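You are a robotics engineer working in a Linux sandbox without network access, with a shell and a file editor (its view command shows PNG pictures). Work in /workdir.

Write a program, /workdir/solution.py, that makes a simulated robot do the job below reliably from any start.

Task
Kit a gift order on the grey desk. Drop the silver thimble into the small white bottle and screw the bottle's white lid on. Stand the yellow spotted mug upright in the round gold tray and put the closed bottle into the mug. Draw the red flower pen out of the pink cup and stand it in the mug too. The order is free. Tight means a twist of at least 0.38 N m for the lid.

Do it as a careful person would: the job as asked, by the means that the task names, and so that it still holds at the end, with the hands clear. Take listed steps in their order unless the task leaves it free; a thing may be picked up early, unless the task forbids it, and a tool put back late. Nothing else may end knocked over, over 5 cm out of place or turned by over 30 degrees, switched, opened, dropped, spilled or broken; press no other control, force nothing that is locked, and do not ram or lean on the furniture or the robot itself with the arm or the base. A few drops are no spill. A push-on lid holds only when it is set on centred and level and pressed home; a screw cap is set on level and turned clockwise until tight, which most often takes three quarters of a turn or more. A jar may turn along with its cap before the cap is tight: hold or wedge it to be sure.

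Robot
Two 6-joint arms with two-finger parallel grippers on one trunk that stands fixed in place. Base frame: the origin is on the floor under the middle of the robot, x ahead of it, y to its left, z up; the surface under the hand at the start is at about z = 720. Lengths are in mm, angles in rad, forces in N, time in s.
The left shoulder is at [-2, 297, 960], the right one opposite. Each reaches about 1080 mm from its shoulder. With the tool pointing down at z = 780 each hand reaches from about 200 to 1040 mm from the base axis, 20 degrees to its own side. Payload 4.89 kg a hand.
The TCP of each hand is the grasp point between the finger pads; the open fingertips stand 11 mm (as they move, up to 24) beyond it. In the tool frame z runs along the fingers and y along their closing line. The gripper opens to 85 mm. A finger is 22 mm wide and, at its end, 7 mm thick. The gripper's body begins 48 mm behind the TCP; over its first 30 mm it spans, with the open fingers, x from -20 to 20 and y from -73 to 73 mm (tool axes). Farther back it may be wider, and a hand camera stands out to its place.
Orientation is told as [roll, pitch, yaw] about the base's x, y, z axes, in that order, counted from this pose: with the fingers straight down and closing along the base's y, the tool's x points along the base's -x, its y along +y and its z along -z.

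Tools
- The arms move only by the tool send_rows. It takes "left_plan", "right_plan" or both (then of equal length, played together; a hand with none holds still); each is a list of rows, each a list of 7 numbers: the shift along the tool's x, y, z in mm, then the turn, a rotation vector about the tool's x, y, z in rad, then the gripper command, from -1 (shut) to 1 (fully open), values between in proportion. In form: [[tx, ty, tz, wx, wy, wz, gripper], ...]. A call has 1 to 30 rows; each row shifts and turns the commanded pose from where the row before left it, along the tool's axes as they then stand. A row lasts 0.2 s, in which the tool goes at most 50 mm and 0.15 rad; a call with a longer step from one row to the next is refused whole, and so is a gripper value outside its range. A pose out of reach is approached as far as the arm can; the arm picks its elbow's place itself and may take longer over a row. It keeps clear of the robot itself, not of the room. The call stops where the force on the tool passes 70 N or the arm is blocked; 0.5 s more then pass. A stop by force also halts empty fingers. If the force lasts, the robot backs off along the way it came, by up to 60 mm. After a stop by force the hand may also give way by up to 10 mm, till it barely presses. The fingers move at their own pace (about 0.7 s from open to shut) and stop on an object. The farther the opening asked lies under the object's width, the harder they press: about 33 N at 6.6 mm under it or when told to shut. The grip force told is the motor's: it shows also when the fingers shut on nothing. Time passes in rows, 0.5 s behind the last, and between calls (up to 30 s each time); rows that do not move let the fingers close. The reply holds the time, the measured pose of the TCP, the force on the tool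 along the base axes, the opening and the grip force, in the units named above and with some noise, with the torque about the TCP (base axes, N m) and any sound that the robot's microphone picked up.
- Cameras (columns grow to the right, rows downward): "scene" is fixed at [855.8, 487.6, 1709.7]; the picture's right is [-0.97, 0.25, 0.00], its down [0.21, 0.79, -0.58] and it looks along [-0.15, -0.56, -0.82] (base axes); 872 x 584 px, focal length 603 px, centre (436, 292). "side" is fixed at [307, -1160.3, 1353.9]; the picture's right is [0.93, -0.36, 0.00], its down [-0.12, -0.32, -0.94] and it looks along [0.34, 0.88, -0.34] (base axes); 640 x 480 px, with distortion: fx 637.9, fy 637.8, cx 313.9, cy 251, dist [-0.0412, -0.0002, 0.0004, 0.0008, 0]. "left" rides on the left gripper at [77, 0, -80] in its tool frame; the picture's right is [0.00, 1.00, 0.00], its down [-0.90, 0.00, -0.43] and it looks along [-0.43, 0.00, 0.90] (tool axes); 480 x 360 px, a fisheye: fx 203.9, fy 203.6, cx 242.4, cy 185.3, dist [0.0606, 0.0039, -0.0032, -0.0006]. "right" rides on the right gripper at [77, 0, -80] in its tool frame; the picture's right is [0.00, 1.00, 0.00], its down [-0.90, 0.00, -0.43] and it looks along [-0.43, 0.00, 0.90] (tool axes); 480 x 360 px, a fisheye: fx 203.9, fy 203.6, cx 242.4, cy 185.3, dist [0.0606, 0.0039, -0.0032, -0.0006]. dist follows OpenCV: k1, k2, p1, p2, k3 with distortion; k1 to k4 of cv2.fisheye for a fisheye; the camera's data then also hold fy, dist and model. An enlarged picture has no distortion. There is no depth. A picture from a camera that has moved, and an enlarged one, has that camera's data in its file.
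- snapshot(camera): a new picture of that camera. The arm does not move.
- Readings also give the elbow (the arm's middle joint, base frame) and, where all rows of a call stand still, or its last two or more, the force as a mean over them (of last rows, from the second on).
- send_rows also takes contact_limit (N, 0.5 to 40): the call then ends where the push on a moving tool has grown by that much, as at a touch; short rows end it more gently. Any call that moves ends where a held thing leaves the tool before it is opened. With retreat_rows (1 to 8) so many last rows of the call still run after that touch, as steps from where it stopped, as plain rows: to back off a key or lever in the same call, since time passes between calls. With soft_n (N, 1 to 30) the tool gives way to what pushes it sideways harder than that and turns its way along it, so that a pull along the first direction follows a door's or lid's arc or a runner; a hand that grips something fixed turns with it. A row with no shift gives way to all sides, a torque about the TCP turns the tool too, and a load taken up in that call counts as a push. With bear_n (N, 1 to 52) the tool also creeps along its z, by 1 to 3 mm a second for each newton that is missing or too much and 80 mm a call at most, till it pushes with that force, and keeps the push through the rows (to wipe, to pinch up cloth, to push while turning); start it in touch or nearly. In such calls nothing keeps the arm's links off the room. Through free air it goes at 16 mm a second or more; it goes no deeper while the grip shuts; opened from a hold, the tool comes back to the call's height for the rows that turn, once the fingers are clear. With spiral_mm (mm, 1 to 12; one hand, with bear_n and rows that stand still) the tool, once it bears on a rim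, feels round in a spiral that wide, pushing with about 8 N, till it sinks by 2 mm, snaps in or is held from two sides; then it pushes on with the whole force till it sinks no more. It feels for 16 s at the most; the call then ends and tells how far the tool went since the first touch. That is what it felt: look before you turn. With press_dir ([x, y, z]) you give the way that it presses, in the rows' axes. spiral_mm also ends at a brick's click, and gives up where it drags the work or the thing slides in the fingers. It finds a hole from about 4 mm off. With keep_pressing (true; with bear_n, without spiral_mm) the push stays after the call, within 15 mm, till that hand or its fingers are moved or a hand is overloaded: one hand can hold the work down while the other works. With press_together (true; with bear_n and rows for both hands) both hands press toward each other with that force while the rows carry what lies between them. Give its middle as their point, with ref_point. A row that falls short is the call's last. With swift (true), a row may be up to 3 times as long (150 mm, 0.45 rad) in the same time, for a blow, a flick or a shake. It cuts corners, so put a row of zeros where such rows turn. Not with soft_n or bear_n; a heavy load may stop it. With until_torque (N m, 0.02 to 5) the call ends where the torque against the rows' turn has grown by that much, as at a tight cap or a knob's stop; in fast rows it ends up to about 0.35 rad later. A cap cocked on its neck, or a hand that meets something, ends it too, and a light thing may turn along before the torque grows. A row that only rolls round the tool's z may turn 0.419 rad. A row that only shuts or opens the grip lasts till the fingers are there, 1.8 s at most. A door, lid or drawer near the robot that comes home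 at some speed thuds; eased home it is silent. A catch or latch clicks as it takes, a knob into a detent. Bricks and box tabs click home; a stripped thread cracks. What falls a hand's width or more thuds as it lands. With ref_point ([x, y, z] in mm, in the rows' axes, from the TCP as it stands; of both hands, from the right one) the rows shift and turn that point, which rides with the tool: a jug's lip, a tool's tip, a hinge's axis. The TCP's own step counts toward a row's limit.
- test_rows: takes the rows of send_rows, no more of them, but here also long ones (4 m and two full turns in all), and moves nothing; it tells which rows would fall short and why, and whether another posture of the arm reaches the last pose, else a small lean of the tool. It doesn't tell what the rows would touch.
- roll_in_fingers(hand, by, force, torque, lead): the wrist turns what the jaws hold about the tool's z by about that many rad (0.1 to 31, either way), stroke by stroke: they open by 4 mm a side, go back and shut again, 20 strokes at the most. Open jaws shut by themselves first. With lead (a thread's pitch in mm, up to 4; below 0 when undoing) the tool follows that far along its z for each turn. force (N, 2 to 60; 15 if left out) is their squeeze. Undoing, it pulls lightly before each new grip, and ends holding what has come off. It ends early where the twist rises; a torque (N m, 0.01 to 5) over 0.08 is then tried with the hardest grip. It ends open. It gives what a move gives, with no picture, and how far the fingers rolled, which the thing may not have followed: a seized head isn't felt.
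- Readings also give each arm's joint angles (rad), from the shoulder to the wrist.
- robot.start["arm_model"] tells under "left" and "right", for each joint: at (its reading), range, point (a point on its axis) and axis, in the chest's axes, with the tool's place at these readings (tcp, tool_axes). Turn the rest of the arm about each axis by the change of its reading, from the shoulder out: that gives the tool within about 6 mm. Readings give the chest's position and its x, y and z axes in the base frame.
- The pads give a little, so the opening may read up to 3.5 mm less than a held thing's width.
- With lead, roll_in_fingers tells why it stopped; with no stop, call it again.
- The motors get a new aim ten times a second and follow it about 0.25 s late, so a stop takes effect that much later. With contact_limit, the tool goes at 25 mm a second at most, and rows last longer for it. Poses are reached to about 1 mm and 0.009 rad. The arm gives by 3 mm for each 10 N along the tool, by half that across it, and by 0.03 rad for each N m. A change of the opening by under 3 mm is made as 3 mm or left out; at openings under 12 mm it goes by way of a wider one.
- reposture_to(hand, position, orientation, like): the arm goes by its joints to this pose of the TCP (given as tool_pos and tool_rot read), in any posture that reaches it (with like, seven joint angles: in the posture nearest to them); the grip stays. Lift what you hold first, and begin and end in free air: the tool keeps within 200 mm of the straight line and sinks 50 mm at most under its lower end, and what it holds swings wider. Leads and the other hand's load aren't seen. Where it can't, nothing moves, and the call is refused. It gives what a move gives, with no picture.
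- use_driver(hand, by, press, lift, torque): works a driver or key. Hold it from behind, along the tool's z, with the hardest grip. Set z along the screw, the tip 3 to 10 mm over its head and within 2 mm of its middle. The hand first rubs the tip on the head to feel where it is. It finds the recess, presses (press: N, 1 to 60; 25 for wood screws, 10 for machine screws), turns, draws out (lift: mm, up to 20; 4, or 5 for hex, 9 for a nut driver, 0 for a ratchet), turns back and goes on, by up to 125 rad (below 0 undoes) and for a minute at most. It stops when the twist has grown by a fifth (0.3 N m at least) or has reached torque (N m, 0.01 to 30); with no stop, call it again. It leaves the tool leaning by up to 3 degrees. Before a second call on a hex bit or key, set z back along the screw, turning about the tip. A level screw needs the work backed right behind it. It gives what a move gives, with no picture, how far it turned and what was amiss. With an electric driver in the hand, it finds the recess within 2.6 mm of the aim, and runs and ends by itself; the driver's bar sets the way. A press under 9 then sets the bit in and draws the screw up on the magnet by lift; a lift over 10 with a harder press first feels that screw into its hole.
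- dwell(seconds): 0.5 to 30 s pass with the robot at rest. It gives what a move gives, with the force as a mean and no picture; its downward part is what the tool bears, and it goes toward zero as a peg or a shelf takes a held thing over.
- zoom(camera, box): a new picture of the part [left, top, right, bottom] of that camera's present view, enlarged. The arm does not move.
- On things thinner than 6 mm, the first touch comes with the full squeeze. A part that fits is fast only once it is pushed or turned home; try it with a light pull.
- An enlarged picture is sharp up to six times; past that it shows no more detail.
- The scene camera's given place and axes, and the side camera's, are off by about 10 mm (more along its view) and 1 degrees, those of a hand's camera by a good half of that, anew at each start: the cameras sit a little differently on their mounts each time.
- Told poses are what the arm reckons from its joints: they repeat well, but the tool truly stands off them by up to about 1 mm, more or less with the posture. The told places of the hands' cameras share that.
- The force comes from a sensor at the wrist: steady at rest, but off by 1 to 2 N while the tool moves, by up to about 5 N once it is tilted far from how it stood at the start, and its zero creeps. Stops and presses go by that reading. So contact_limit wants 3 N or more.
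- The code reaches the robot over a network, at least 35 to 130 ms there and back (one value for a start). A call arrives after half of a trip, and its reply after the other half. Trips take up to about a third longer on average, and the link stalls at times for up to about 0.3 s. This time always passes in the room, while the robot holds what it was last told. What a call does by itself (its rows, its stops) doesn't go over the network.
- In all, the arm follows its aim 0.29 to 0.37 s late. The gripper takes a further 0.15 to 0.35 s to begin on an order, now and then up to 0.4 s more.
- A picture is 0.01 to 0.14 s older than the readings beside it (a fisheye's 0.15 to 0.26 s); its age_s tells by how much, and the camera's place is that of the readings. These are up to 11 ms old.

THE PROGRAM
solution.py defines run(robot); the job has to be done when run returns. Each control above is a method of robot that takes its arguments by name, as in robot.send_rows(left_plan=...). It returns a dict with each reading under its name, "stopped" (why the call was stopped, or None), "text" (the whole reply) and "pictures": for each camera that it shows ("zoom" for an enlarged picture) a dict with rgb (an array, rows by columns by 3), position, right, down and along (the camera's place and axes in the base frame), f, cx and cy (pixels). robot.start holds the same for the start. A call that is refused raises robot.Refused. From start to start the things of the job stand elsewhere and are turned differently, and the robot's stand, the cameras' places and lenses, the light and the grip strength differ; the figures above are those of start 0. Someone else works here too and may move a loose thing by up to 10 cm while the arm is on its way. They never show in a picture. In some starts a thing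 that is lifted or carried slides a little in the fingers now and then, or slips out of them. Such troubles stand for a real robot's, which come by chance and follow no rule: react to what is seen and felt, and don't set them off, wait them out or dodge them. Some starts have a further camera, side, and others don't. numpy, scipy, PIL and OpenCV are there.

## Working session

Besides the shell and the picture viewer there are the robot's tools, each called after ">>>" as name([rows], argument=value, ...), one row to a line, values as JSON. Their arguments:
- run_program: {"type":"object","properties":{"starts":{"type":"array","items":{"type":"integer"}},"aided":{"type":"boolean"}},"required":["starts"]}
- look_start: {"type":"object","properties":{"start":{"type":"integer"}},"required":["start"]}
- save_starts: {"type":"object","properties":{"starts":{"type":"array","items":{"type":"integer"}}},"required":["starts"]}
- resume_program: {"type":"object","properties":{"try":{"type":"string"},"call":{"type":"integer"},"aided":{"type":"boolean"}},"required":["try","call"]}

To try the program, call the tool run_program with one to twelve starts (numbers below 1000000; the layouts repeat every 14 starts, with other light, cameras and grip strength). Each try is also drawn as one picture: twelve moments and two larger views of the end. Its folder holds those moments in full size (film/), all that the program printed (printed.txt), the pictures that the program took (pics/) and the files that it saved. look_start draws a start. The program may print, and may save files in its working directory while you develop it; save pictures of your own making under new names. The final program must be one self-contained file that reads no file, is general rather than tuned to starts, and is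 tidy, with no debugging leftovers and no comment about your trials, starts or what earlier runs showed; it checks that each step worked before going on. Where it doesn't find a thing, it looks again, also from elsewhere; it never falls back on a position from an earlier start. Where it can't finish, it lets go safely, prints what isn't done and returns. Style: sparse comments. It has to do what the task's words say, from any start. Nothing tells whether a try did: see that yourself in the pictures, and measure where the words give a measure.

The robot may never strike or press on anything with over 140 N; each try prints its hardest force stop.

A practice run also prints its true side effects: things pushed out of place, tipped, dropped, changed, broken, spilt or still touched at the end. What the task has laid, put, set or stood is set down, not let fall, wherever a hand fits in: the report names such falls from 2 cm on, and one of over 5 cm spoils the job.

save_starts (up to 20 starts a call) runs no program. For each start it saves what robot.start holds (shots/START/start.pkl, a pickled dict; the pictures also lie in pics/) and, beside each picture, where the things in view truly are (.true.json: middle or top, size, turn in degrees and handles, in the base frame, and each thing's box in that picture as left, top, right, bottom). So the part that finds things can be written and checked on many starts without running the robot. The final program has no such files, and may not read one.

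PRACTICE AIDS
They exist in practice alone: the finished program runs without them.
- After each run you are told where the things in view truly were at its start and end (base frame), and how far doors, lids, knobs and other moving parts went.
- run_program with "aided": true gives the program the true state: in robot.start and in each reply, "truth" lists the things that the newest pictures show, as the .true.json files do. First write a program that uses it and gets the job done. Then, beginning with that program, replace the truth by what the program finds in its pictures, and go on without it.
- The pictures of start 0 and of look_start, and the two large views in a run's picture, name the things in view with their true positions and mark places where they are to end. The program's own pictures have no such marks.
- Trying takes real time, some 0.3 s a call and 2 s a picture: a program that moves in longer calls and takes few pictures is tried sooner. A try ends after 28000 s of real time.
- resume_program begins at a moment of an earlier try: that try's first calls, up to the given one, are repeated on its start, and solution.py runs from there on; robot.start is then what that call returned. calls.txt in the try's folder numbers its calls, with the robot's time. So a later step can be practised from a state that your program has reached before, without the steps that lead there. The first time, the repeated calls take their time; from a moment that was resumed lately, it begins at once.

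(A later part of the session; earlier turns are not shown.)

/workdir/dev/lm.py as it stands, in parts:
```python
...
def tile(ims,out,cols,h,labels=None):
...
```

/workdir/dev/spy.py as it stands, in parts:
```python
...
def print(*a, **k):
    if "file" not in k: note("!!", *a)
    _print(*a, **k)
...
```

View /workdir/dev/ends_v3.png

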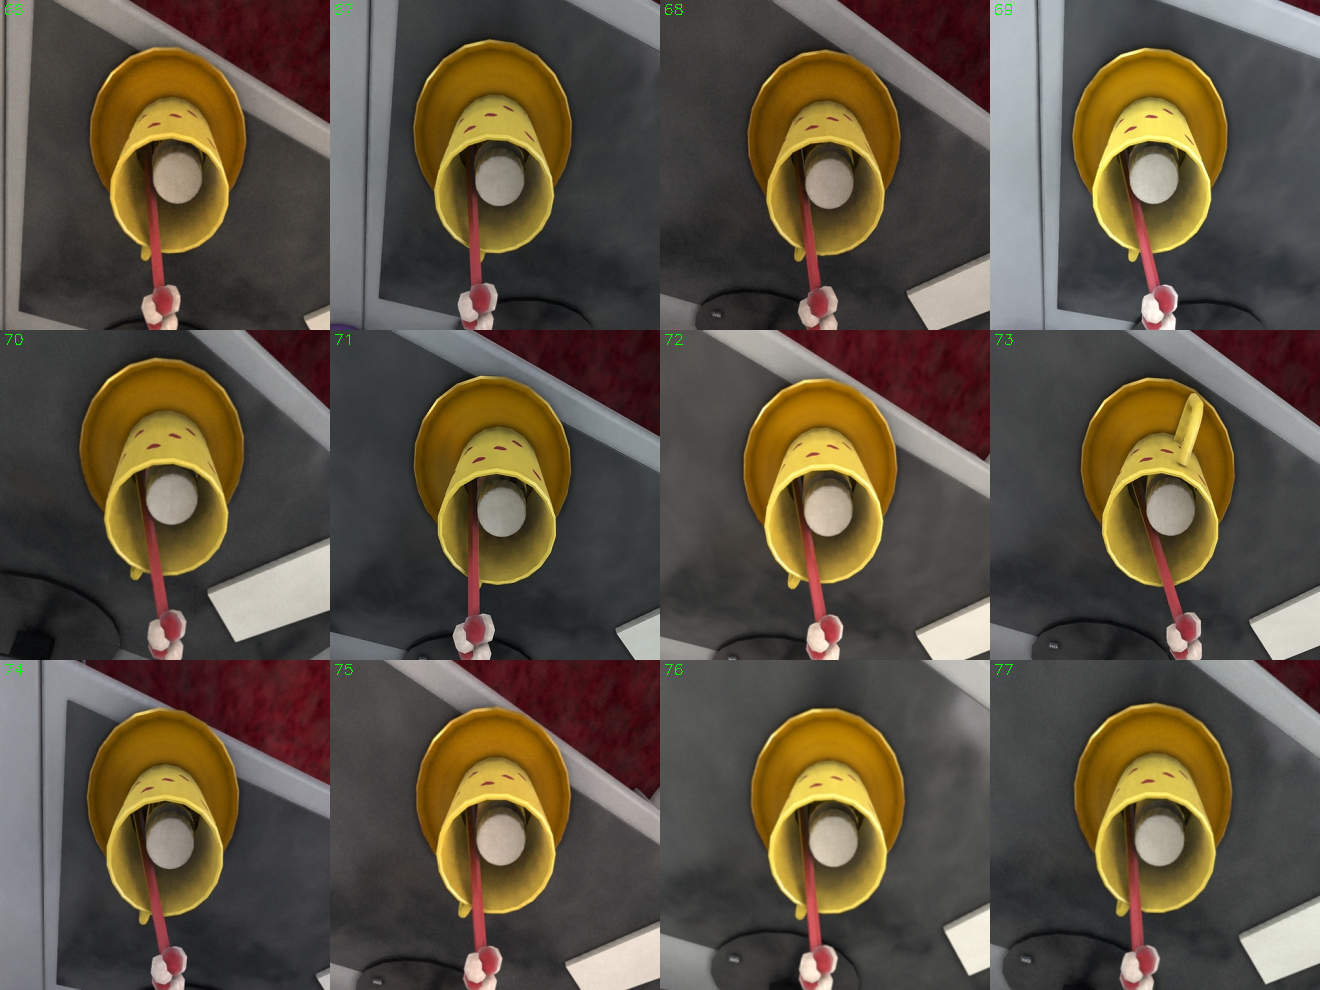

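>>> run_program(starts=[78,79,80,81,82,83,84,85,86,87,88,89])

```text
start 78: the program ran to its end; ended at 576 s after 354 calls; force stops 0; side effects: none; picture: runs/061_start78/film.png
truly, at the start (base frame, mm): thimble middle [562.0, -165.0, 751.0], turned 91.0 degrees; calcium bottle middle [670.0, -273.0, 775.0], turned 85.0 degrees; mug middle [860.0, -294.0, 795.0], turned -45.0 degrees; coin dish middle [870.0, 31.0, 752.0], turned 138.0 degrees; flower pen middle [838.0, -494.0, 830.0], turned -22.0 degrees; printer ink door middle [421.0, -604.0, 813.0], turned to -0.0 degrees (shut 0.0, open 85.0); scanner lid middle [542.0, -672.0, 880.0], turned to -0.0 degrees (shut 0.0, open 65.0); ink cartridge middle [453.0, -636.0, 804.0], turned -135.0 degrees; printer power key middle [338.0, -765.0, 872.0], slid to -0.0 (shut 0.0, open 2.0); printer middle [513.0, -696.0, 854.0], turned -135.0 degrees; printer copy key middle [363.0, -790.0, 872.0], slid to -0.0 (shut 0.0, open 2.0); printer scan key middle [388.0, -814.0, 872.0], slid to -0.0 (shut 0.0, open 2.0); memo pad middle [731.0, -377.0, 758.0], turned -33.0 degrees; memo pad middle [728.0, -374.0, 746.0], turned -45.0 degrees
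truly, at the end (base frame, mm): thimble middle [865.0, 34.0, 765.0], turned 95.0 degrees; calcium bottle middle [868.0, 38.0, 785.0], turned 81.0 degrees; mug middle [882.0, 22.0, 801.0], turned -44.0 degrees; coin dish middle [870.0, 31.0, 752.0], turned 138.0 degrees; flower pen middle [888.0, 11.0, 839.0], turned 65.0 degrees; printer ink door middle [421.0, -604.0, 813.0], turned to -0.0 degrees (shut 0.0, open 85.0); scanner lid middle [542.0, -672.0, 880.0], turned to -0.0 degrees (shut 0.0, open 65.0); ink cartridge middle [453.0, -636.0, 804.0], turned -135.0 degrees; memo pad middle [731.0, -377.0, 758.0], turned -33.0 degrees; memo pad middle [728.0, -374.0, 746.0], turned -45.0 degrees; printer middle [513.0, -696.0, 854.0], turned -135.0 degrees; printer power key middle [338.0, -765.0, 872.0], slid to -0.0 (shut 0.0, open 2.0)
truly, parts that move: printer ink door turns from 0 (shut) to 85 (open) degrees: -0 at the start, -0 to -0 on the way, -0 at the end; scanner lid turns from 0 (shut) to 65 (open) degrees: -0 at the start, -0 to -0 on the way, -0 at the end; printer power key slides from 0 (shut) to 2 (open) mm: -0 at the start, -0 to -0 on the way, -0 at the end; printer copy key slides from 0 (shut) to 2 (open) mm: -0 at the start, -0 to -0 on the way, -0 at the end; printer scan key slides from 0 (shut) to 2 (open) mm: -0 at the start, -0 to -0 on the way, -0 at the end; monitor power key slides from 0 (shut) to 2 (open) mm: -0 at the start, -0 to -0 on the way, -0 at the end; keyboard tray slides from 0 (shut) to 250 (open) mm: 0 at the start, 0 to 0 on the way, 0 at the end; top desk drawer slides from 0 (shut) to 336 (open) mm: 0 at the start, 0 to 0 on the way, 0 at the end
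The gift order is kitted.

start 79: the program ran to its end; ended at 574 s after 379 calls; force stops 0; side effects: none; picture: runs/061_start79/film.png
truly, at the start (base frame, mm): thimble middle [692.0, -307.0, 751.0], turned 67.0 degrees; calcium bottle middle [771.0, -210.0, 775.0], turned -136.0 degrees; mug middle [869.0, -292.0, 795.0], turned -40.0 degrees; coin dish middle [880.0, -25.0, 752.0], turned 92.0 degrees; flower pen middle [909.0, -494.0, 830.0], turned -22.0 degrees; scanner lid middle [612.0, -672.0, 880.0], turned to -0.0 degrees (shut 0.0, open 65.0); printer ink door middle [491.0, -604.0, 813.0], turned to -0.0 degrees (shut 0.0, open 85.0); ink cartridge middle [523.0, -636.0, 804.0], turned -135.0 degrees; memo pad middle [802.0, -378.0, 758.0], turned -33.0 degrees; memo pad middle [799.0, -375.0, 746.0], turned -45.0 degrees; printer middle [583.0, -696.0, 854.0], turned -135.0 degrees; pen cup middle [938.0, -499.0, 795.0], turned -45.0 degrees
truly, at the end (base frame, mm): thimble middle [878.0, -24.0, 765.0], turned -136.0 degrees; calcium bottle middle [882.0, -22.0, 785.0], turned -137.0 degrees; mug middle [893.0, -35.0, 801.0], turned -36.0 degrees; coin dish middle [880.0, -25.0, 752.0], turned 92.0 degrees; flower pen middle [888.0, -51.0, 840.0], turned 64.0 degrees; printer ink door middle [491.0, -604.0, 813.0], turned to -0.0 degrees (shut 0.0, open 85.0); ink cartridge middle [523.0, -636.0, 804.0], turned -135.0 degrees; scanner lid middle [612.0, -672.0, 880.0], turned to -0.0 degrees (shut 0.0, open 65.0); printer power key middle [409.0, -765.0, 872.0], slid to -0.0 (shut 0.0, open 2.0); printer middle [583.0, -696.0, 854.0], turned -135.0 degrees; printer copy key middle [433.0, -790.0, 872.0],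 slid to -0.0 (shut 0.0, open 2.0); memo pad middle [802.0, -378.0, 758.0], turned -33.0 degrees
truly, parts that move: scanner lid turns from 0 (shut) to 65 (open) degrees: -0 at the start, -0 to -0 on the way, -0 at the end; printer ink door turns from 0 (shut) to 85 (open) degrees: -0 at the start, -0 to -0 on the way, -0 at the end; printer power key slides from 0 (shut) to 2 (open) mm: -0 at the start, -0 to -0 on the way, -0 at the end; printer copy key slides from 0 (shut) to 2 (open) mm: -0 at the start, -0 to -0 on the way, -0 at the end; monitor power key slides from 0 (shut) to 2 (open) mm: -0 at the start, -0 to -0 on the way, -0 at the end; top desk drawer slides from 0 (shut) to 336 (open) mm: 0 at the start, 0 to 0 on the way, 0 at the end; keyboard tray slides from 0 (shut) to 250 (open) mm: 0 at the start, 0 to 0 on the way, 0 at the end
The gift order is kitted.

start 80: the program ran to its end; ended at 570 s after 357 calls; force stops 0; side effects: none; picture: runs/061_start80/film.png
truly, at the start (base frame, mm): thimble middle [644.0, -57.0, 751.0], turned 26.0 degrees; calcium bottle middle [661.0, -165.0, 775.0], turned 2.0 degrees; mug middle [931.0, -223.0, 795.0], turned -45.0 degrees; coin dish middle [864.0, 96.0, 752.0], turned -149.0 degrees; flower pen middle [909.0, -423.0, 830.0], turned -22.0 degrees; scanner lid middle [612.0, -602.0, 880.0], turned to -0.0 degrees (shut 0.0, open 65.0); printer ink door middle [491.0, -533.0, 813.0], turned to -0.0 degrees (shut 0.0, open 85.0); ink cartridge middle [523.0, -566.0, 804.0], turned -135.0 degrees; printer middle [583.0, -625.0, 854.0], turned -135.0 degrees; lid middle [742.0, -35.0, 747.0], turned -45.0 degrees; printer power key middle [409.0, -694.0, 872.0], slid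 to -0.0 (shut 0.0, open 2.0); printer copy key middle [433.0, -719.0, 872.0], slid to -0.0 (shut 0.0, open 2.0); printer scan key middle [458.0, -744.0, 872.0], slid to -0.0 (shut 0.0, open 2.0); memo pad middle [802.0, -307.0, 758.0], turned -33.0 degrees
truly, at the end (base frame, mm): thimble middle [858.0, 102.0, 762.0], turned 5.0 degrees; calcium bottle middle [862.0, 105.0, 785.0], turned -2.0 degrees; mug middle [874.0, 88.0, 801.0], turned -46.0 degrees; coin dish middle [864.0, 96.0, 752.0], turned -149.0 degrees; flower pen middle [884.0, 85.0, 839.0], turned 71.0 degrees; printer ink door middle [491.0, -533.0, 813.0], turned to -0.0 degrees (shut 0.0, open 85.0); scanner lid middle [612.0, -602.0, 880.0], turned to -0.0 degrees (shut 0.0, open 65.0); ink cartridge middle [523.0, -566.0, 804.0], turned -135.0 degrees; printer power key middle [409.0, -694.0, 872.0], slid to -0.0 (shut 0.0, open 2.0); printer copy key middle [433.0, -719.0, 872.0], slid to -0.0 (shut 0.0, open 2.0); printer middle [583.0, -625.0, 854.0], turned -135.0 degrees; printer scan key middle [458.0, -744.0, 872.0], slid to -0.0 (shut 0.0, open 2.0)
truly, parts that move: scanner lid turns from 0 (shut) to 65 (open) degrees: -0 at the start, -0 to -0 on the way, -0 at the end; printer ink door turns from 0 (shut) to 85 (open) degrees: -0 at the start, -0 to -0 on the way, -0 at the end; printer power key slides from 0 (shut) to 2 (open) mm: -0 at the start, -0 to -0 on the way, -0 at the end; printer copy key slides from 0 (shut) to 2 (open) mm: -0 at the start, -0 to -0 on the way, -0 at the end; printer scan key slides from 0 (shut) to 2 (open) mm: -0 at the start, -0 to -0 on the way, -0 at the end; monitor power key slides from 0 (shut) to 2 (open) mm: -0 at the start, -0 to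 -0 on the way, -0 at the end; top desk drawer slides from 0 (shut) to 336 (open) mm: 0 at the start, 0 to 0 on the way, 0 at the end; keyboard tray slides from 0 (shut) to 250 (open) mm: 0 at the start, 0 to 0 on the way, 0 at the end
The gift order is kitted.

start 81: the program ran to its end; ended at 585 s after 372 calls; force stops 0; side effects: none; picture: runs/061_start81/film.png
truly, at the start (base frame, mm): thimble middle [617.0, -73.0, 751.0], turned 22.0 degrees; calcium bottle middle [748.0, -138.0, 775.0], turned -130.0 degrees; mug middle [899.0, -241.0, 795.0], turned -41.0 degrees; coin dish middle [911.0, 5.0, 752.0], turned -84.0 degrees; flower pen middle [944.0, -458.0, 830.0], turned -22.0 degrees; scanner lid middle [648.0, -637.0, 880.0], turned to -0.0 degrees (shut 0.0, open 65.0); printer ink door middle [527.0, -569.0, 813.0], turned to -0.0 degrees (shut 0.0, open 85.0); ink cartridge middle [559.0, -601.0, 804.0], turned -135.0 degrees; printer power key middle [444.0, -730.0, 872.0], slid to -0.0 (shut 0.0, open 2.0); printer middle [619.0, -661.0, 854.0], turned -135.0 degrees; printer copy key middle [469.0, -754.0, 872.0], slid to -0.0 (shut 0.0, open 2.0); printer scan key middle [494.0, -779.0, 872.0], slid to -0.0 (shut 0.0, open 2.0)
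truly, at the end (base frame, mm): thimble middle [914.0, 9.0, 762.0], turned -82.0 degrees; calcium bottle middle [911.0, 9.0, 785.0], turned -129.0 degrees; mug middle [923.0, -5.0, 801.0], turned -41.0 degrees; coin dish middle [911.0, 5.0, 752.0], turned -84.0 degrees; flower pen middle [929.0, -16.0, 839.0], turned 39.0 degrees; printer ink door middle [527.0, -569.0, 813.0], turned to -0.0 degrees (shut 0.0, open 85.0); ink cartridge middle [559.0, -601.0, 804.0], turned -135.0 degrees; scanner lid middle [648.0, -637.0, 880.0], turned to -0.0 degrees (shut 0.0, open 65.0); printer power key middle [444.0, -730.0, 872.0], slid to -0.0 (shut 0.0, open 2.0); printer copy key middle [469.0, -754.0, 872.0], slid to -0.0 (shut 0.0, open 2.0); printer middle [619.0, -661.0, 854.0], turned -135.0 degrees; printer scan key middle [494.0, -779.0, 872.0], slid to -0.0 (shut 0.0, open 2.0)
truly, parts that move: scanner lid turns from 0 (shut) to 65 (open) degrees: -0 at the start, -0 to -0 on the way, -0 at the end; printer ink door turns from 0 (shut) to 85 (open) degrees: -0 at the start, -0 to -0 on the way, -0 at the end; printer power key slides from 0 (shut) to 2 (open) mm: -0 at the start, -0 to -0 on the way, -0 at the end; printer copy key slides from 0 (shut) to 2 (open) mm: -0 at the start, -0 to -0 on the way, -0 at the end; printer scan key slides from 0 (shut) to 2 (open) mm: -0 at the start, -0 to -0 on the way, -0 at the end; monitor power key slides from 0 (shut) to 2 (open) mm: -0 at the start, -0 to -0 on the way, -0 at the end; top desk drawer slides from 0 (shut) to 336 (open) mm: 0 at the start, 0 to 0 on the way, 0 at the end; keyboard tray slides from 0 (shut) to 250 (open) mm: 0 at the start, 0 to 0 on the way, 0 at the end
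The gift order is kitted.

start 82: the program ran to its end; ended at 690 s after 433 calls; force stops 0; side effects: none; picture: runs/061_start82/film.png
truly, at the start (base frame, mm): thimble middle [503.0, -122.0, 751.0], turned 80.0 degrees; calcium bottle middle [772.0, -216.0, 775.0], turned -57.0 degrees; mug middle [895.0, -258.0, 795.0], turned -45.0 degrees; coin dish middle [900.0, 110.0, 752.0], turned -171.0 degrees; flower pen middle [874.0, -458.0, 830.0], turned -22.0 degrees; scanner lid middle [577.0, -637.0, 880.0], turned to -0.0 degrees (shut 0.0, open 65.0); printer ink door middle [456.0, -569.0, 813.0], turned to -0.0 degrees (shut 0.0, open 85.0); ink cartridge middle [488.0, -601.0, 804.0], turned -135.0 degrees; printer middle [548.0, -661.0, 854.0], turned -135.0 degrees; memo pad middle [767.0, -342.0, 758.0], turned -33.0 degrees; lid middle [707.0, -70.0, 747.0], turned -45.0 degrees; printer power key middle [374.0, -730.0, 872.0], slid to -0.0 (shut 0.0, open 2.0); memo pad middle [764.0, -339.0, 746.0], turned -45.0 degrees; printer copy key middle [398.0, -754.0, 872.0], slid to -0.0 (shut 0.0, open 2.0); printer scan key middle [423.0, -779.0, 872.0], slid to -0.0 (shut 0.0, open 2.0); pen cup middle [902.0, -463.0, 795.0], turned -45.0 degrees
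truly, at the end (base frame, mm): thimble middle [895.0, 112.0, 765.0], turned 110.0 degrees; calcium bottle middle [899.0, 117.0, 785.0], turned -71.0 degrees; mug middle [910.0, 101.0, 801.0], turned -48.0 degrees; coin dish middle [900.0, 110.0, 752.0], turned -171.0 degrees; flower pen middle [916.0, 92.0, 839.0], turned 56.0 degrees; printer ink door middle [456.0, -569.0, 813.0], turned to -0.0 degrees (shut 0.0, open 85.0); scanner lid middle [577.0, -637.0, 880.0], turned to -0.0 degrees (shut 0.0, open 65.0); ink cartridge middle [488.0, -601.0, 804.0], turned -135.0 degrees; printer power key middle [374.0, -730.0, 872.0], slid to -0.0 (shut 0.0, open 2.0); printer middle [548.0, -661.0, 854.0], turned -135.0 degrees; printer copy key middle [398.0, -754.0, 872.0], slid to -0.0 (shut 0.0, open 2.0); memo pad middle [767.0, -342.0, 758.0], turned -33.0 degrees; memo pad middle [764.0, -339.0, 746.0], turned -45.0 degrees; printer scan key middle [423.0, -779.0, 872.0], slid to -0.0 (shut 0.0, open 2.0)
truly, parts that move: scanner lid turns from 0 (shut) to 65 (open) degrees: -0 at the start, -0 to -0 on the way, -0 at the end; printer ink door turns from 0 (shut) to 85 (open) degrees: -0 at the start, -0 to -0 on the way, -0 at the end; printer power key slides from 0 (shut) to 2 (open) mm: -0 at the start, -0 to -0 on the way, -0 at the end; printer copy key slides from 0 (shut) to 2 (open) mm: -0 at the start, -0 to -0 on the way, -0 at the end; printer scan key slides from 0 (shut) to 2 (open) mm: -0 at the start, -0 to -0 on the way, -0 at the end; monitor power key slides from 0 (shut) to 2 (open) mm: -0 at the start, -0 to -0 on the way, -0 at the end; top desk drawer slides from 0 (shut) to 336 (open) mm: 0 at the start, 0 to 0 on the way, 0 at the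 end; keyboard tray slides from 0 (shut) to 250 (open) mm: 0 at the start, 0 to 0 on the way, 0 at the end
Trouble: the thimble slipped out of the right hand.
Trouble: the closed bottle slipped out of the right hand.
The gift order is kitted.

start 83: the program ran to its end; ended at 578 s after 360 calls; force stops 0; side effects: none; picture: runs/061_start83/film.png
truly, at the start (base frame, mm): thimble middle [510.0, -196.0, 751.0], turned -18.0 degrees; calcium bottle middle [603.0, -316.0, 775.0], turned -32.0 degrees; mug middle [860.0, -294.0, 795.0], turned -45.0 degrees; coin dish middle [792.0, -31.0, 752.0], turned -88.0 degrees; flower pen middle [838.0, -494.0, 830.0], turned -22.0 degrees; scanner lid middle [542.0, -672.0, 880.0], turned to -0.0 degrees (shut 0.0, open 65.0); printer ink door middle [421.0, -604.0, 813.0], turned to -0.0 degrees (shut 0.0, open 85.0); ink cartridge middle [453.0, -636.0, 804.0], turned -135.0 degrees; printer middle [513.0, -696.0, 854.0], turned -135.0 degrees; printer power key middle [338.0, -765.0, 872.0], slid to -0.0 (shut 0.0, open 2.0); printer copy key middle [363.0, -790.0, 872.0], slid to -0.0 (shut 0.0, open 2.0); printer scan key middle [388.0, -814.0, 872.0], slid to -0.0 (shut 0.0, open 2.0)
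truly, at the end (base frame, mm): thimble middle [793.0, -31.0, 765.0], turned -8.0 degrees; calcium bottle middle [791.0, -25.0, 785.0], turned -26.0 degrees; mug middle [803.0, -39.0, 801.0], turned -44.0 degrees; coin dish middle [792.0, -31.0, 752.0], turned -88.0 degrees; flower pen middle [809.0, -49.0, 839.0], turned 72.0 degrees; printer ink door middle [421.0, -604.0, 813.0], turned to -0.0 degrees (shut 0.0, open 85.0); scanner lid middle [542.0, -672.0, 880.0], turned to -0.0 degrees (shut 0.0, open 65.0); ink cartridge middle [453.0, -636.0, 804.0], turned -135.0 degrees; memo pad middle [731.0, -377.0, 758.0], turned -33.0 degrees; memo pad middle [728.0, -374.0, 746.0], turned -45.0 degrees; printer middle [513.0, -696.0, 854.0], turned -135.0 degrees; printer power key middle [338.0, -765.0, 872.0], slid to -0.0 (shut 0.0, open 2.0)
truly, parts that move: scanner lid turns from 0 (shut) to 65 (open) degrees: -0 at the start, -0 to -0 on the way, -0 at the end; printer ink door turns from 0 (shut) to 85 (open) degrees: -0 at the start, -0 to -0 on the way, -0 at the end; printer power key slides from 0 (shut) to 2 (open) mm: -0 at the start, -0 to -0 on the way, -0 at the end; printer copy key slides from 0 (shut) to 2 (open) mm: -0 at the start, -0 to -0 on the way, -0 at the end; printer scan key slides from 0 (shut) to 2 (open) mm: -0 at the start, -0 to -0 on the way, -0 at the end; keyboard tray slides from 0 (shut) to 250 (open) mm: 0 at the start, 0 to 0 on the way, 0 at the end; monitor power key slides from 0 (shut) to 2 (open) mm: -0 at the start, -0 to -0 on the way, -0 at the end; top desk drawer slides from 0 (shut) to 336 (open) mm: 0 at the start, 0 to 0 on the way, 0 at the end
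The gift order is kitted.

start 84: the program ran to its end; ended at 592 s after 371 calls; force stops 0; side effects: none; picture: runs/061_start84/film.png
truly, at the start (base frame, mm): thimble middle [581.0, -146.0, 751.0], turned -91.0 degrees; calcium bottle middle [672.0, -156.0, 775.0], turned 147.0 degrees; mug middle [931.0, -223.0, 795.0], turned -45.0 degrees; coin dish middle [988.0, 180.0, 752.0], turned 109.0 degrees; flower pen middle [909.0, -423.0, 830.0], turned -22.0 degrees; scanner lid middle [612.0, -602.0, 880.0], turned to -0.0 degrees (shut 0.0, open 65.0); printer ink door middle [491.0, -533.0, 813.0], turned to -0.0 degrees (shut 0.0, open 85.0); ink cartridge middle [523.0, -566.0, 804.0], turned -135.0 degrees; memo pad middle [802.0, -307.0, 758.0], turned -33.0 degrees; printer middle [583.0, -625.0, 854.0], turned -135.0 degrees; memo pad middle [799.0, -304.0, 746.0], turned -45.0 degrees; printer power key middle [409.0, -694.0, 872.0], slid to -0.0 (shut 0.0, open 2.0); pen cup middle [938.0, -428.0, 795.0], turned -45.0 degrees
truly, at the end (base frame, mm): thimble middle [988.0, 190.0, 762.0], turned 114.0 degrees; calcium bottle middle [990.0, 190.0, 785.0], turned 160.0 degrees; mug middle [1005.0, 175.0, 801.0], turned -35.0 degrees; coin dish middle [988.0, 180.0, 752.0], turned 110.0 degrees; flower pen middle [1013.0, 170.0, 838.0], turned 69.0 degrees; printer ink door middle [491.0, -533.0, 813.0], turned to -0.0 degrees (shut 0.0, open 85.0); scanner lid middle [612.0, -602.0, 880.0], turned to -0.0 degrees (shut 0.0, open 65.0); ink cartridge middle [523.0, -566.0, 804.0], turned -135.0 degrees; printer power key middle [409.0, -694.0, 872.0], slid to -0.0 (shut 0.0, open 2.0); printer copy key middle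 [433.0, -719.0, 872.0], slid to -0.0 (shut 0.0, open 2.0); printer middle [583.0, -625.0, 854.0], turned -135.0 degrees; printer scan key middle [458.0, -744.0, 872.0], slid to -0.0 (shut 0.0, open 2.0)
truly, parts that move: scanner lid turns from 0 (shut) to 65 (open) degrees: -0 at the start, -0 to -0 on the way, -0 at the end; printer ink door turns from 0 (shut) to 85 (open) degrees: -0 at the start, -0 to -0 on the way, -0 at the end; printer power key slides from 0 (shut) to 2 (open) mm: -0 at the start, -0 to -0 on the way, -0 at the end; monitor power key slides from 0 (shut) to 2 (open) mm: -0 at the start, -0 to -0 on the way, -0 at the end; printer copy key slides from 0 (shut) to 2 (open) mm: -0 at the start, -0 to -0 on the way, -0 at the end; printer scan key slides from 0 (shut) to 2 (open) mm: -0 at the start, -0 to -0 on the way, -0 at the end; top desk drawer slides from 0 (shut) to 336 (open) mm: 0 at the start, 0 to 0 on the way, 0 at the end; keyboard tray slides from 0 (shut) to 250 (open) mm: 0 at the start, 0 to 0 on the way, 0 at the end
The gift order is kitted.

start 85: the program ran to its end; ended at 575 s after 369 calls; force stops 0; side effects: none; picture: runs/061_start85/film.png
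truly, at the start (base frame, mm): thimble middle [686.0, -120.0, 751.0], turned 125.0 degrees; calcium bottle middle [755.0, -285.0, 775.0], turned 50.0 degrees; mug middle [931.0, -294.0, 795.0], turned -45.0 degrees; coin dish middle [897.0, 50.0, 752.0], turned 73.0 degrees; flower pen middle [909.0, -494.0, 830.0], turned -22.0 degrees; scanner lid middle [612.0, -672.0, 880.0], turned to -0.0 degrees (shut 0.0, open 65.0); printer ink door middle [491.0, -604.0, 813.0], turned to -0.0 degrees (shut 0.0, open 85.0); ink cartridge middle [524.0, -636.0, 804.0], turned -135.0 degrees; memo pad middle [802.0, -377.0, 758.0], turned -33.0 degrees; memo pad middle [799.0, -374.0, 746.0], turned -45.0 degrees; printer middle [583.0, -696.0, 854.0], turned -135.0 degrees; printer power key middle [409.0, -765.0, 872.0], slid to -0.0 (shut 0.0, open 2.0); printer copy key middle [434.0, -790.0, 872.0], slid to -0.0 (shut 0.0, open 2.0)
truly, at the end (base frame, mm): thimble middle [897.0, 49.0, 765.0], turned 122.0 degrees; calcium bottle middle [898.0, 56.0, 785.0], turned 50.0 degrees; mug middle [908.0, 40.0, 801.0], turned -47.0 degrees; coin dish middle [897.0, 50.0, 752.0], turned 73.0 degrees; flower pen middle [914.0, 30.0, 839.0], turned 69.0 degrees; printer ink door middle [491.0, -604.0, 813.0], turned to -0.0 degrees (shut 0.0, open 85.0); ink cartridge middle [524.0, -636.0, 804.0], turned -135.0 degrees; scanner lid middle [612.0, -672.0, 880.0], turned to -0.0 degrees (shut 0.0, open 65.0); printer power key middle [409.0, -765.0, 872.0], slid to -0.0 (shut 0.0, open 2.0); printer middle [583.0, -696.0, 854.0], turned -135.0 degrees; printer copy key middle [434.0, -790.0, 872.0], slid to -0.0 (shut 0.0, open 2.0); memo pad middle [802.0, -377.0, 758.0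], turned -33.0 degrees
truly, parts that move: scanner lid turns from 0 (shut) to 65 (open) degrees: -0 at the start, -0 to -0 on the way, -0 at the end; printer ink door turns from 0 (shut) to 85 (open) degrees: -0 at the start, -0 to -0 on the way, -0 at the end; printer power key slides from 0 (shut) to 2 (open) mm: -0 at the start, -0 to -0 on the way, -0 at the end; printer copy key slides from 0 (shut) to 2 (open) mm: -0 at the start, -0 to -0 on the way, -0 at the end; monitor power key slides from 0 (shut) to 2 (open) mm: -0 at the start, -0 to -0 on the way, -0 at the end; top desk drawer slides from 0 (shut) to 336 (open) mm: 0 at the start, 0 to 0 on the way, 0 at the end; keyboard tray slides from 0 (shut) to 250 (open) mm: 0 at the start, 0 to 0 on the way, 0 at the end
The gift order is kitted.

start 86: the program ran to its end; ended at 643 s after 423 calls; force stops 0; side effects: none; picture: runs/061_start86/film.png
truly, at the start (base frame, mm): thimble middle [612.0, -104.0, 751.0], turned 69.0 degrees; calcium bottle middle [630.0, -167.0, 775.0], turned 120.0 degrees; mug middle [895.0, -258.0, 795.0], turned -45.0 degrees; coin dish middle [869.0, 103.0, 752.0], turned 153.0 degrees; flower pen middle [874.0, -458.0, 830.0], turned -22.0 degrees; printer ink door middle [456.0, -569.0, 813.0], turned to -0.0 degrees (shut 0.0, open 85.0); scanner lid middle [577.0, -637.0, 880.0], turned to -0.0 degrees (shut 0.0, open 65.0); ink cartridge middle [488.0, -601.0, 804.0], turned -135.0 degrees
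truly, at the end (base frame, mm): thimble middle [872.0, 106.0, 765.0], turned 69.0 degrees; calcium bottle middle [871.0, 106.0, 785.0], turned 113.0 degrees; mug middle [883.0, 96.0, 801.0], turned -29.0 degrees; coin dish middle [869.0, 103.0, 752.0], turned 153.0 degrees; flower pen middle [876.0, 76.0, 840.0], turned 65.0 degrees; printer ink door middle [456.0, -569.0, 813.0], turned to -0.0 degrees (shut 0.0, open 85.0); scanner lid middle [577.0, -637.0, 880.0], turned to -0.0 degrees (shut 0.0, open 65.0); ink cartridge middle [488.0, -601.0, 804.0], turned -135.0 degrees; printer power key middle [374.0, -730.0, 872.0], slid to -0.0 (shut 0.0, open 2.0); printer middle [548.0, -661.0, 854.0], turned -135.0 degrees; printer copy key middle [398.0, -754.0, 872.0], slid to -0.0 (shut 0.0, open 2.0); memo pad middle [767.0, -342.0, 758.0], turned -33.0 degrees; memo pad middle [764.0, -339.0, 746.0], turned -45.0 degrees; printer scan key middle [423.0, -779.0, 872.0], slid to -0.0 (shut 0.0, open 2.0)
truly, parts that move: printer ink door turns from 0 (shut) to 85 (open) degrees: -0 at the start, -0 to -0 on the way, -0 at the end; scanner lid turns from 0 (shut) to 65 (open) degrees: -0 at the start, -0 to -0 on the way, -0 at the end; monitor power key slides from 0 (shut) to 2 (open) mm: -0 at the start, -0 to -0 on the way, -0 at the end; printer power key slides from 0 (shut) to 2 (open) mm: -0 at the start, -0 to -0 on the way, -0 at the end; printer copy key slides from 0 (shut) to 2 (open) mm: -0 at the start, -0 to -0 on the way, -0 at the end; printer scan key slides from 0 (shut) to 2 (open) mm: -0 at the start, -0 to -0 on the way, -0 at the end; top desk drawer slides from 0 (shut) to 336 (open) mm: 0 at the start, 0 to 0 on the way, 0 at the end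; keyboard tray slides from 0 (shut) to 250 (open) mm: 0 at the start, 0 to 0 on the way, 0 at the end
Trouble: the right hand missed the mug.
The gift order is kitted.

start 87: the program ran to its end; ended at 703 s after 435 calls; force stops 0; side effects: none; picture: runs/061_start87/film.png
truly, at the start (base frame, mm): thimble middle [558.0, -168.0, 751.0], turned 45.0 degrees; calcium bottle middle [776.0, -147.0, 775.0], turned 136.0 degrees; mug middle [833.0, -244.0, 795.0], turned 133.0 degrees; coin dish middle [905.0, 106.0, 752.0], turned -165.0 degrees; flower pen middle [873.0, -459.0, 830.0], turned -22.0 degrees; scanner lid middle [577.0, -637.0, 880.0], turned to -0.0 degrees (shut 0.0, open 65.0); printer ink door middle [456.0, -569.0, 813.0], turned to -0.0 degrees (shut 0.0, open 85.0); ink cartridge middle [488.0, -601.0, 804.0], turned -135.0 degrees; memo pad middle [767.0, -342.0, 758.0], turned -33.0 degrees
truly, at the end (base frame, mm): thimble middle [902.0, 113.0, 765.0], turned -11.0 degrees; calcium bottle middle [908.0, 113.0, 785.0], turned 139.0 degrees; mug middle [895.0, 121.0, 801.0], turned 133.0 degrees; coin dish middle [905.0, 106.0, 752.0], turned -165.0 degrees; flower pen middle [922.0, 87.0, 839.0], turned 70.0 degrees; printer ink door middle [456.0, -569.0, 813.0], turned to -0.0 degrees (shut 0.0, open 85.0); scanner lid middle [577.0, -637.0, 880.0], turned to -0.0 degrees (shut 0.0, open 65.0); ink cartridge middle [488.0, -601.0, 804.0], turned -135.0 degrees; printer power key middle [373.0, -730.0, 872.0], slid to -0.0 (shut 0.0, open 2.0); printer middle [548.0, -661.0, 854.0], turned -135.0 degrees; printer copy key middle [398.0, -754.0, 872.0], slid to -0.0 (shut 0.0, open 2.0); memo pad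 middle [767.0, -342.0, 758.0], turned -33.0 degrees; memo pad middle [764.0, -339.0, 746.0], turned -45.0 degrees; printer scan key middle [423.0, -779.0, 872.0], slid to -0.0 (shut 0.0, open 2.0)
truly, parts that move: scanner lid turns from 0 (shut) to 65 (open) degrees: -0 at the start, -0 to -0 on the way, -0 at the end; printer ink door turns from 0 (shut) to 85 (open) degrees: -0 at the start, -0 to -0 on the way, -0 at the end; monitor power key slides from 0 (shut) to 2 (open) mm: -0 at the start, -0 to -0 on the way, -0 at the end; printer power key slides from 0 (shut) to 2 (open) mm: -0 at the start, -0 to -0 on the way, -0 at the end; printer copy key slides from 0 (shut) to 2 (open) mm: -0 at the start, -0 to -0 on the way, -0 at the end; printer scan key slides from 0 (shut) to 2 (open) mm: -0 at the start, -0 to -0 on the way, -0 at the end; top desk drawer slides from 0 (shut) to 336 (open) mm: 0 at the start, 0 to 0 on the way, 0 at the end; keyboard tray slides from 0 (shut) to 250 (open) mm: 0 at the start, 0 to 0 on the way, 0 at the end
Trouble: the right hand missed the thimble.
Trouble: the thimble slipped out of the right hand.
The gift order is kitted.

start 88: the program ran to its end; ended at 590 s after 371 calls; force stops 0; side effects: none; picture: runs/061_start88/film.png
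truly, at the start (base frame, mm): thimble middle [694.0, -143.0, 751.0], turned -46.0 degrees; calcium bottle middle [706.0, -270.0, 775.0], turned -143.0 degrees; mug middle [895.0, -258.0, 795.0], turned -45.0 degrees; coin dish middle [803.0, 44.0, 752.0], turned -160.0 degrees; flower pen middle [874.0, -458.0, 830.0], turned -22.0 degrees; scanner lid middle [577.0, -637.0, 880.0], turned to -0.0 degrees (shut 0.0, open 65.0); printer ink door middle [456.0, -569.0, 813.0], turned to -0.0 degrees (shut 0.0, open 85.0); ink cartridge middle [488.0, -601.0, 804.0], turned -135.0 degrees; lid middle [707.0, -70.0, 747.0], turned -45.0 degrees; printer middle [548.0, -661.0, 854.0], turned -135.0 degrees; printer power key middle [374.0, -730.0, 872.0], slid to -0.0 (shut 0.0, open 2.0); printer copy key middle [398.0, -754.0, 872.0], slid to -0.0 (shut 0.0, open 2.0); memo pad middle [767.0, -342.0, 758.0], turned -33.0 degrees; printer scan key middle [423.0, -779.0, 872.0], slid to -0.0 (shut 0.0, open 2.0)
truly, at the end (base frame, mm): thimble middle [807.0, 50.0, 762.0], turned -103.0 degrees; calcium bottle middle [804.0, 49.0, 785.0], turned -145.0 degrees; mug middle [816.0, 35.0, 801.0], turned -45.0 degrees; coin dish middle [803.0, 44.0, 752.0], turned -160.0 degrees; flower pen middle [826.0, 28.0, 840.0], turned 70.0 degrees; printer ink door middle [456.0, -569.0, 813.0], turned to -0.0 degrees (shut 0.0, open 85.0); scanner lid middle [577.0, -637.0, 880.0], turned to -0.0 degrees (shut 0.0, open 65.0); ink cartridge middle [488.0, -601.0, 804.0], turned -135.0 degrees; printer power key middle [374.0, -730.0, 872.0], slid to -0.0 (shut 0.0, open 2.0); printer middle [548.0, -661.0, 854.0], turned -135.0 degrees; printer copy key middle [398.0,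 -754.0, 872.0], slid to -0.0 (shut 0.0, open 2.0); memo pad middle [767.0, -342.0, 758.0], turned -33.0 degrees; memo pad middle [764.0, -339.0, 746.0], turned -45.0 degrees; printer scan key middle [423.0, -779.0, 872.0], slid to -0.0 (shut 0.0, open 2.0)
truly, parts that move: scanner lid turns from 0 (shut) to 65 (open) degrees: -0 at the start, -0 to -0 on the way, -0 at the end; printer ink door turns from 0 (shut) to 85 (open) degrees: -0 at the start, -0 to -0 on the way, -0 at the end; printer power key slides from 0 (shut) to 2 (open) mm: -0 at the start, -0 to -0 on the way, -0 at the end; printer copy key slides from 0 (shut) to 2 (open) mm: -0 at the start, -0 to -0 on the way, -0 at the end; printer scan key slides from 0 (shut) to 2 (open) mm: -0 at the start, -0 to -0 on the way, -0 at the end; monitor power key slides from 0 (shut) to 2 (open) mm: -0 at the start, -0 to -0 on the way, -0 at the end; keyboard tray slides from 0 (shut) to 250 (open) mm: 0 at the start, 0 to 0 on the way, 0 at the end
The gift order is kitted.

start 89: the program ran to its end; ended at 735 s after 490 calls; force stops 0; side effects: none; picture: runs/061_start89/film.png
truly, at the start (base frame, mm): thimble middle [696.0, -176.0, 751.0], turned 18.0 degrees; calcium bottle middle [850.0, -116.0, 775.0], turned 83.0 degrees; mug middle [966.0, -258.0, 795.0], turned -45.0 degrees; coin dish middle [957.0, 126.0, 752.0], turned 9.0 degrees; flower pen middle [944.0, -458.0, 830.0], turned -22.0 degrees; lid middle [778.0, -70.0, 747.0], turned -45.0 degrees; printer ink door middle [527.0, -569.0, 813.0], turned to -0.0 degrees (shut 0.0, open 85.0)
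truly, at the end (base frame, mm): thimble middle [943.0, 127.0, 765.0], turned -81.0 degrees; calcium bottle middle [949.0, 122.0, 785.0], turned 8.0 degrees; mug middle [968.0, 109.0, 801.0], turned -59.0 degrees; coin dish middle [957.0, 126.0, 752.0], turned 9.0 degrees; flower pen middle [973.0, 142.0, 836.0], turned -116.0 degrees; printer ink door middle [527.0, -569.0, 813.0], turned to -0.0 degrees (shut 0.0, open 85.0); ink cartridge middle [559.0, -601.0, 804.0], turned -135.0 degrees; scanner lid middle [648.0, -637.0, 880.0], turned to -0.0 degrees (shut 0.0, open 65.0); printer power key middle [444.0, -730.0, 872.0], slid to -0.0 (shut 0.0, open 2.0); printer copy key middle [469.0, -754.0, 872.0], slid to -0.0 (shut 0.0, open 2.0); printer middle [619.0, -661.0, 854.0], turned -135.0 degrees; printer scan key middle [494.0, -779.0, 872.0], slid to -0.0 (shut 0.0, open 2.0)
truly, parts that move: printer ink door turns from 0 (shut) to 85 (open) degrees: -0 at the start, -0 to -0 on the way, -0 at the end; monitor power key slides from 0 (shut) to 2 (open) mm: -0 at the start, -0 to -0 on the way, -0 at the end; scanner lid turns from 0 (shut) to 65 (open) degrees: -0 at the start, -0 to -0 on the way, -0 at the end; printer power key slides from 0 (shut) to 2 (open) mm: -0 at the start, -0 to -0 on the way, -0 at the end; printer copy key slides from 0 (shut) to 2 (open) mm: -0 at the start, -0 to -0 on the way, -0 at the end; printer scan key slides from 0 (shut) to 2 (open) mm: -0 at the start, -0 to -0 on the way, -0 at the end; top desk drawer slides from 0 (shut) to 336 (open) mm: 0 at the start, 0 to 0 on the way, 0 at the end; keyboard tray slides from 0 (shut) to 250 (open) mm: 0 at the start, 0 to 0 on the way, 0 at the end
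Trouble: the closed bottle slipped out of the right hand.
Trouble: no room for the left hand at the mug.
Trouble: no room for the left hand at the mug.
Trouble: the mug slid in the fingers or met something.
The gift order is kitted.
```

```bash
cd /workdir/dev; python3 - <<'E'
import glob,lm,numpy as np
from PIL import Image
rd=lambda p:np.array(Image.open(p).convert('RGB'))
ims=[];labs=[]
for s in range(78,90):
    p=sorted(glob.glob(f'/workdir/runs/061_start{s}/pics/*.png'))
    ims.append(rd(p[-1]));labs.append(str(s))
lm.tile(ims,'/workdir/dev/ends_v3b.png',4,300,labs)
for s,a,b in ((89,32,200),(82,40,72)):
    p=sorted(glob.glob(f'/workdir/runs/061_start{s}/pics/*.png'));print(len(p))
    p=p[a:b]
    import cv2
    lm.tile([cv2.resize(rd(q),(170,170),interpolation=cv2.INTER_AREA) for q in p],f'/workdir/dev/seq{s}.png',9 if s==89 else 8,170,[q.split('/')[-1][:3] for q in p])
E
```

```text
93
80
```

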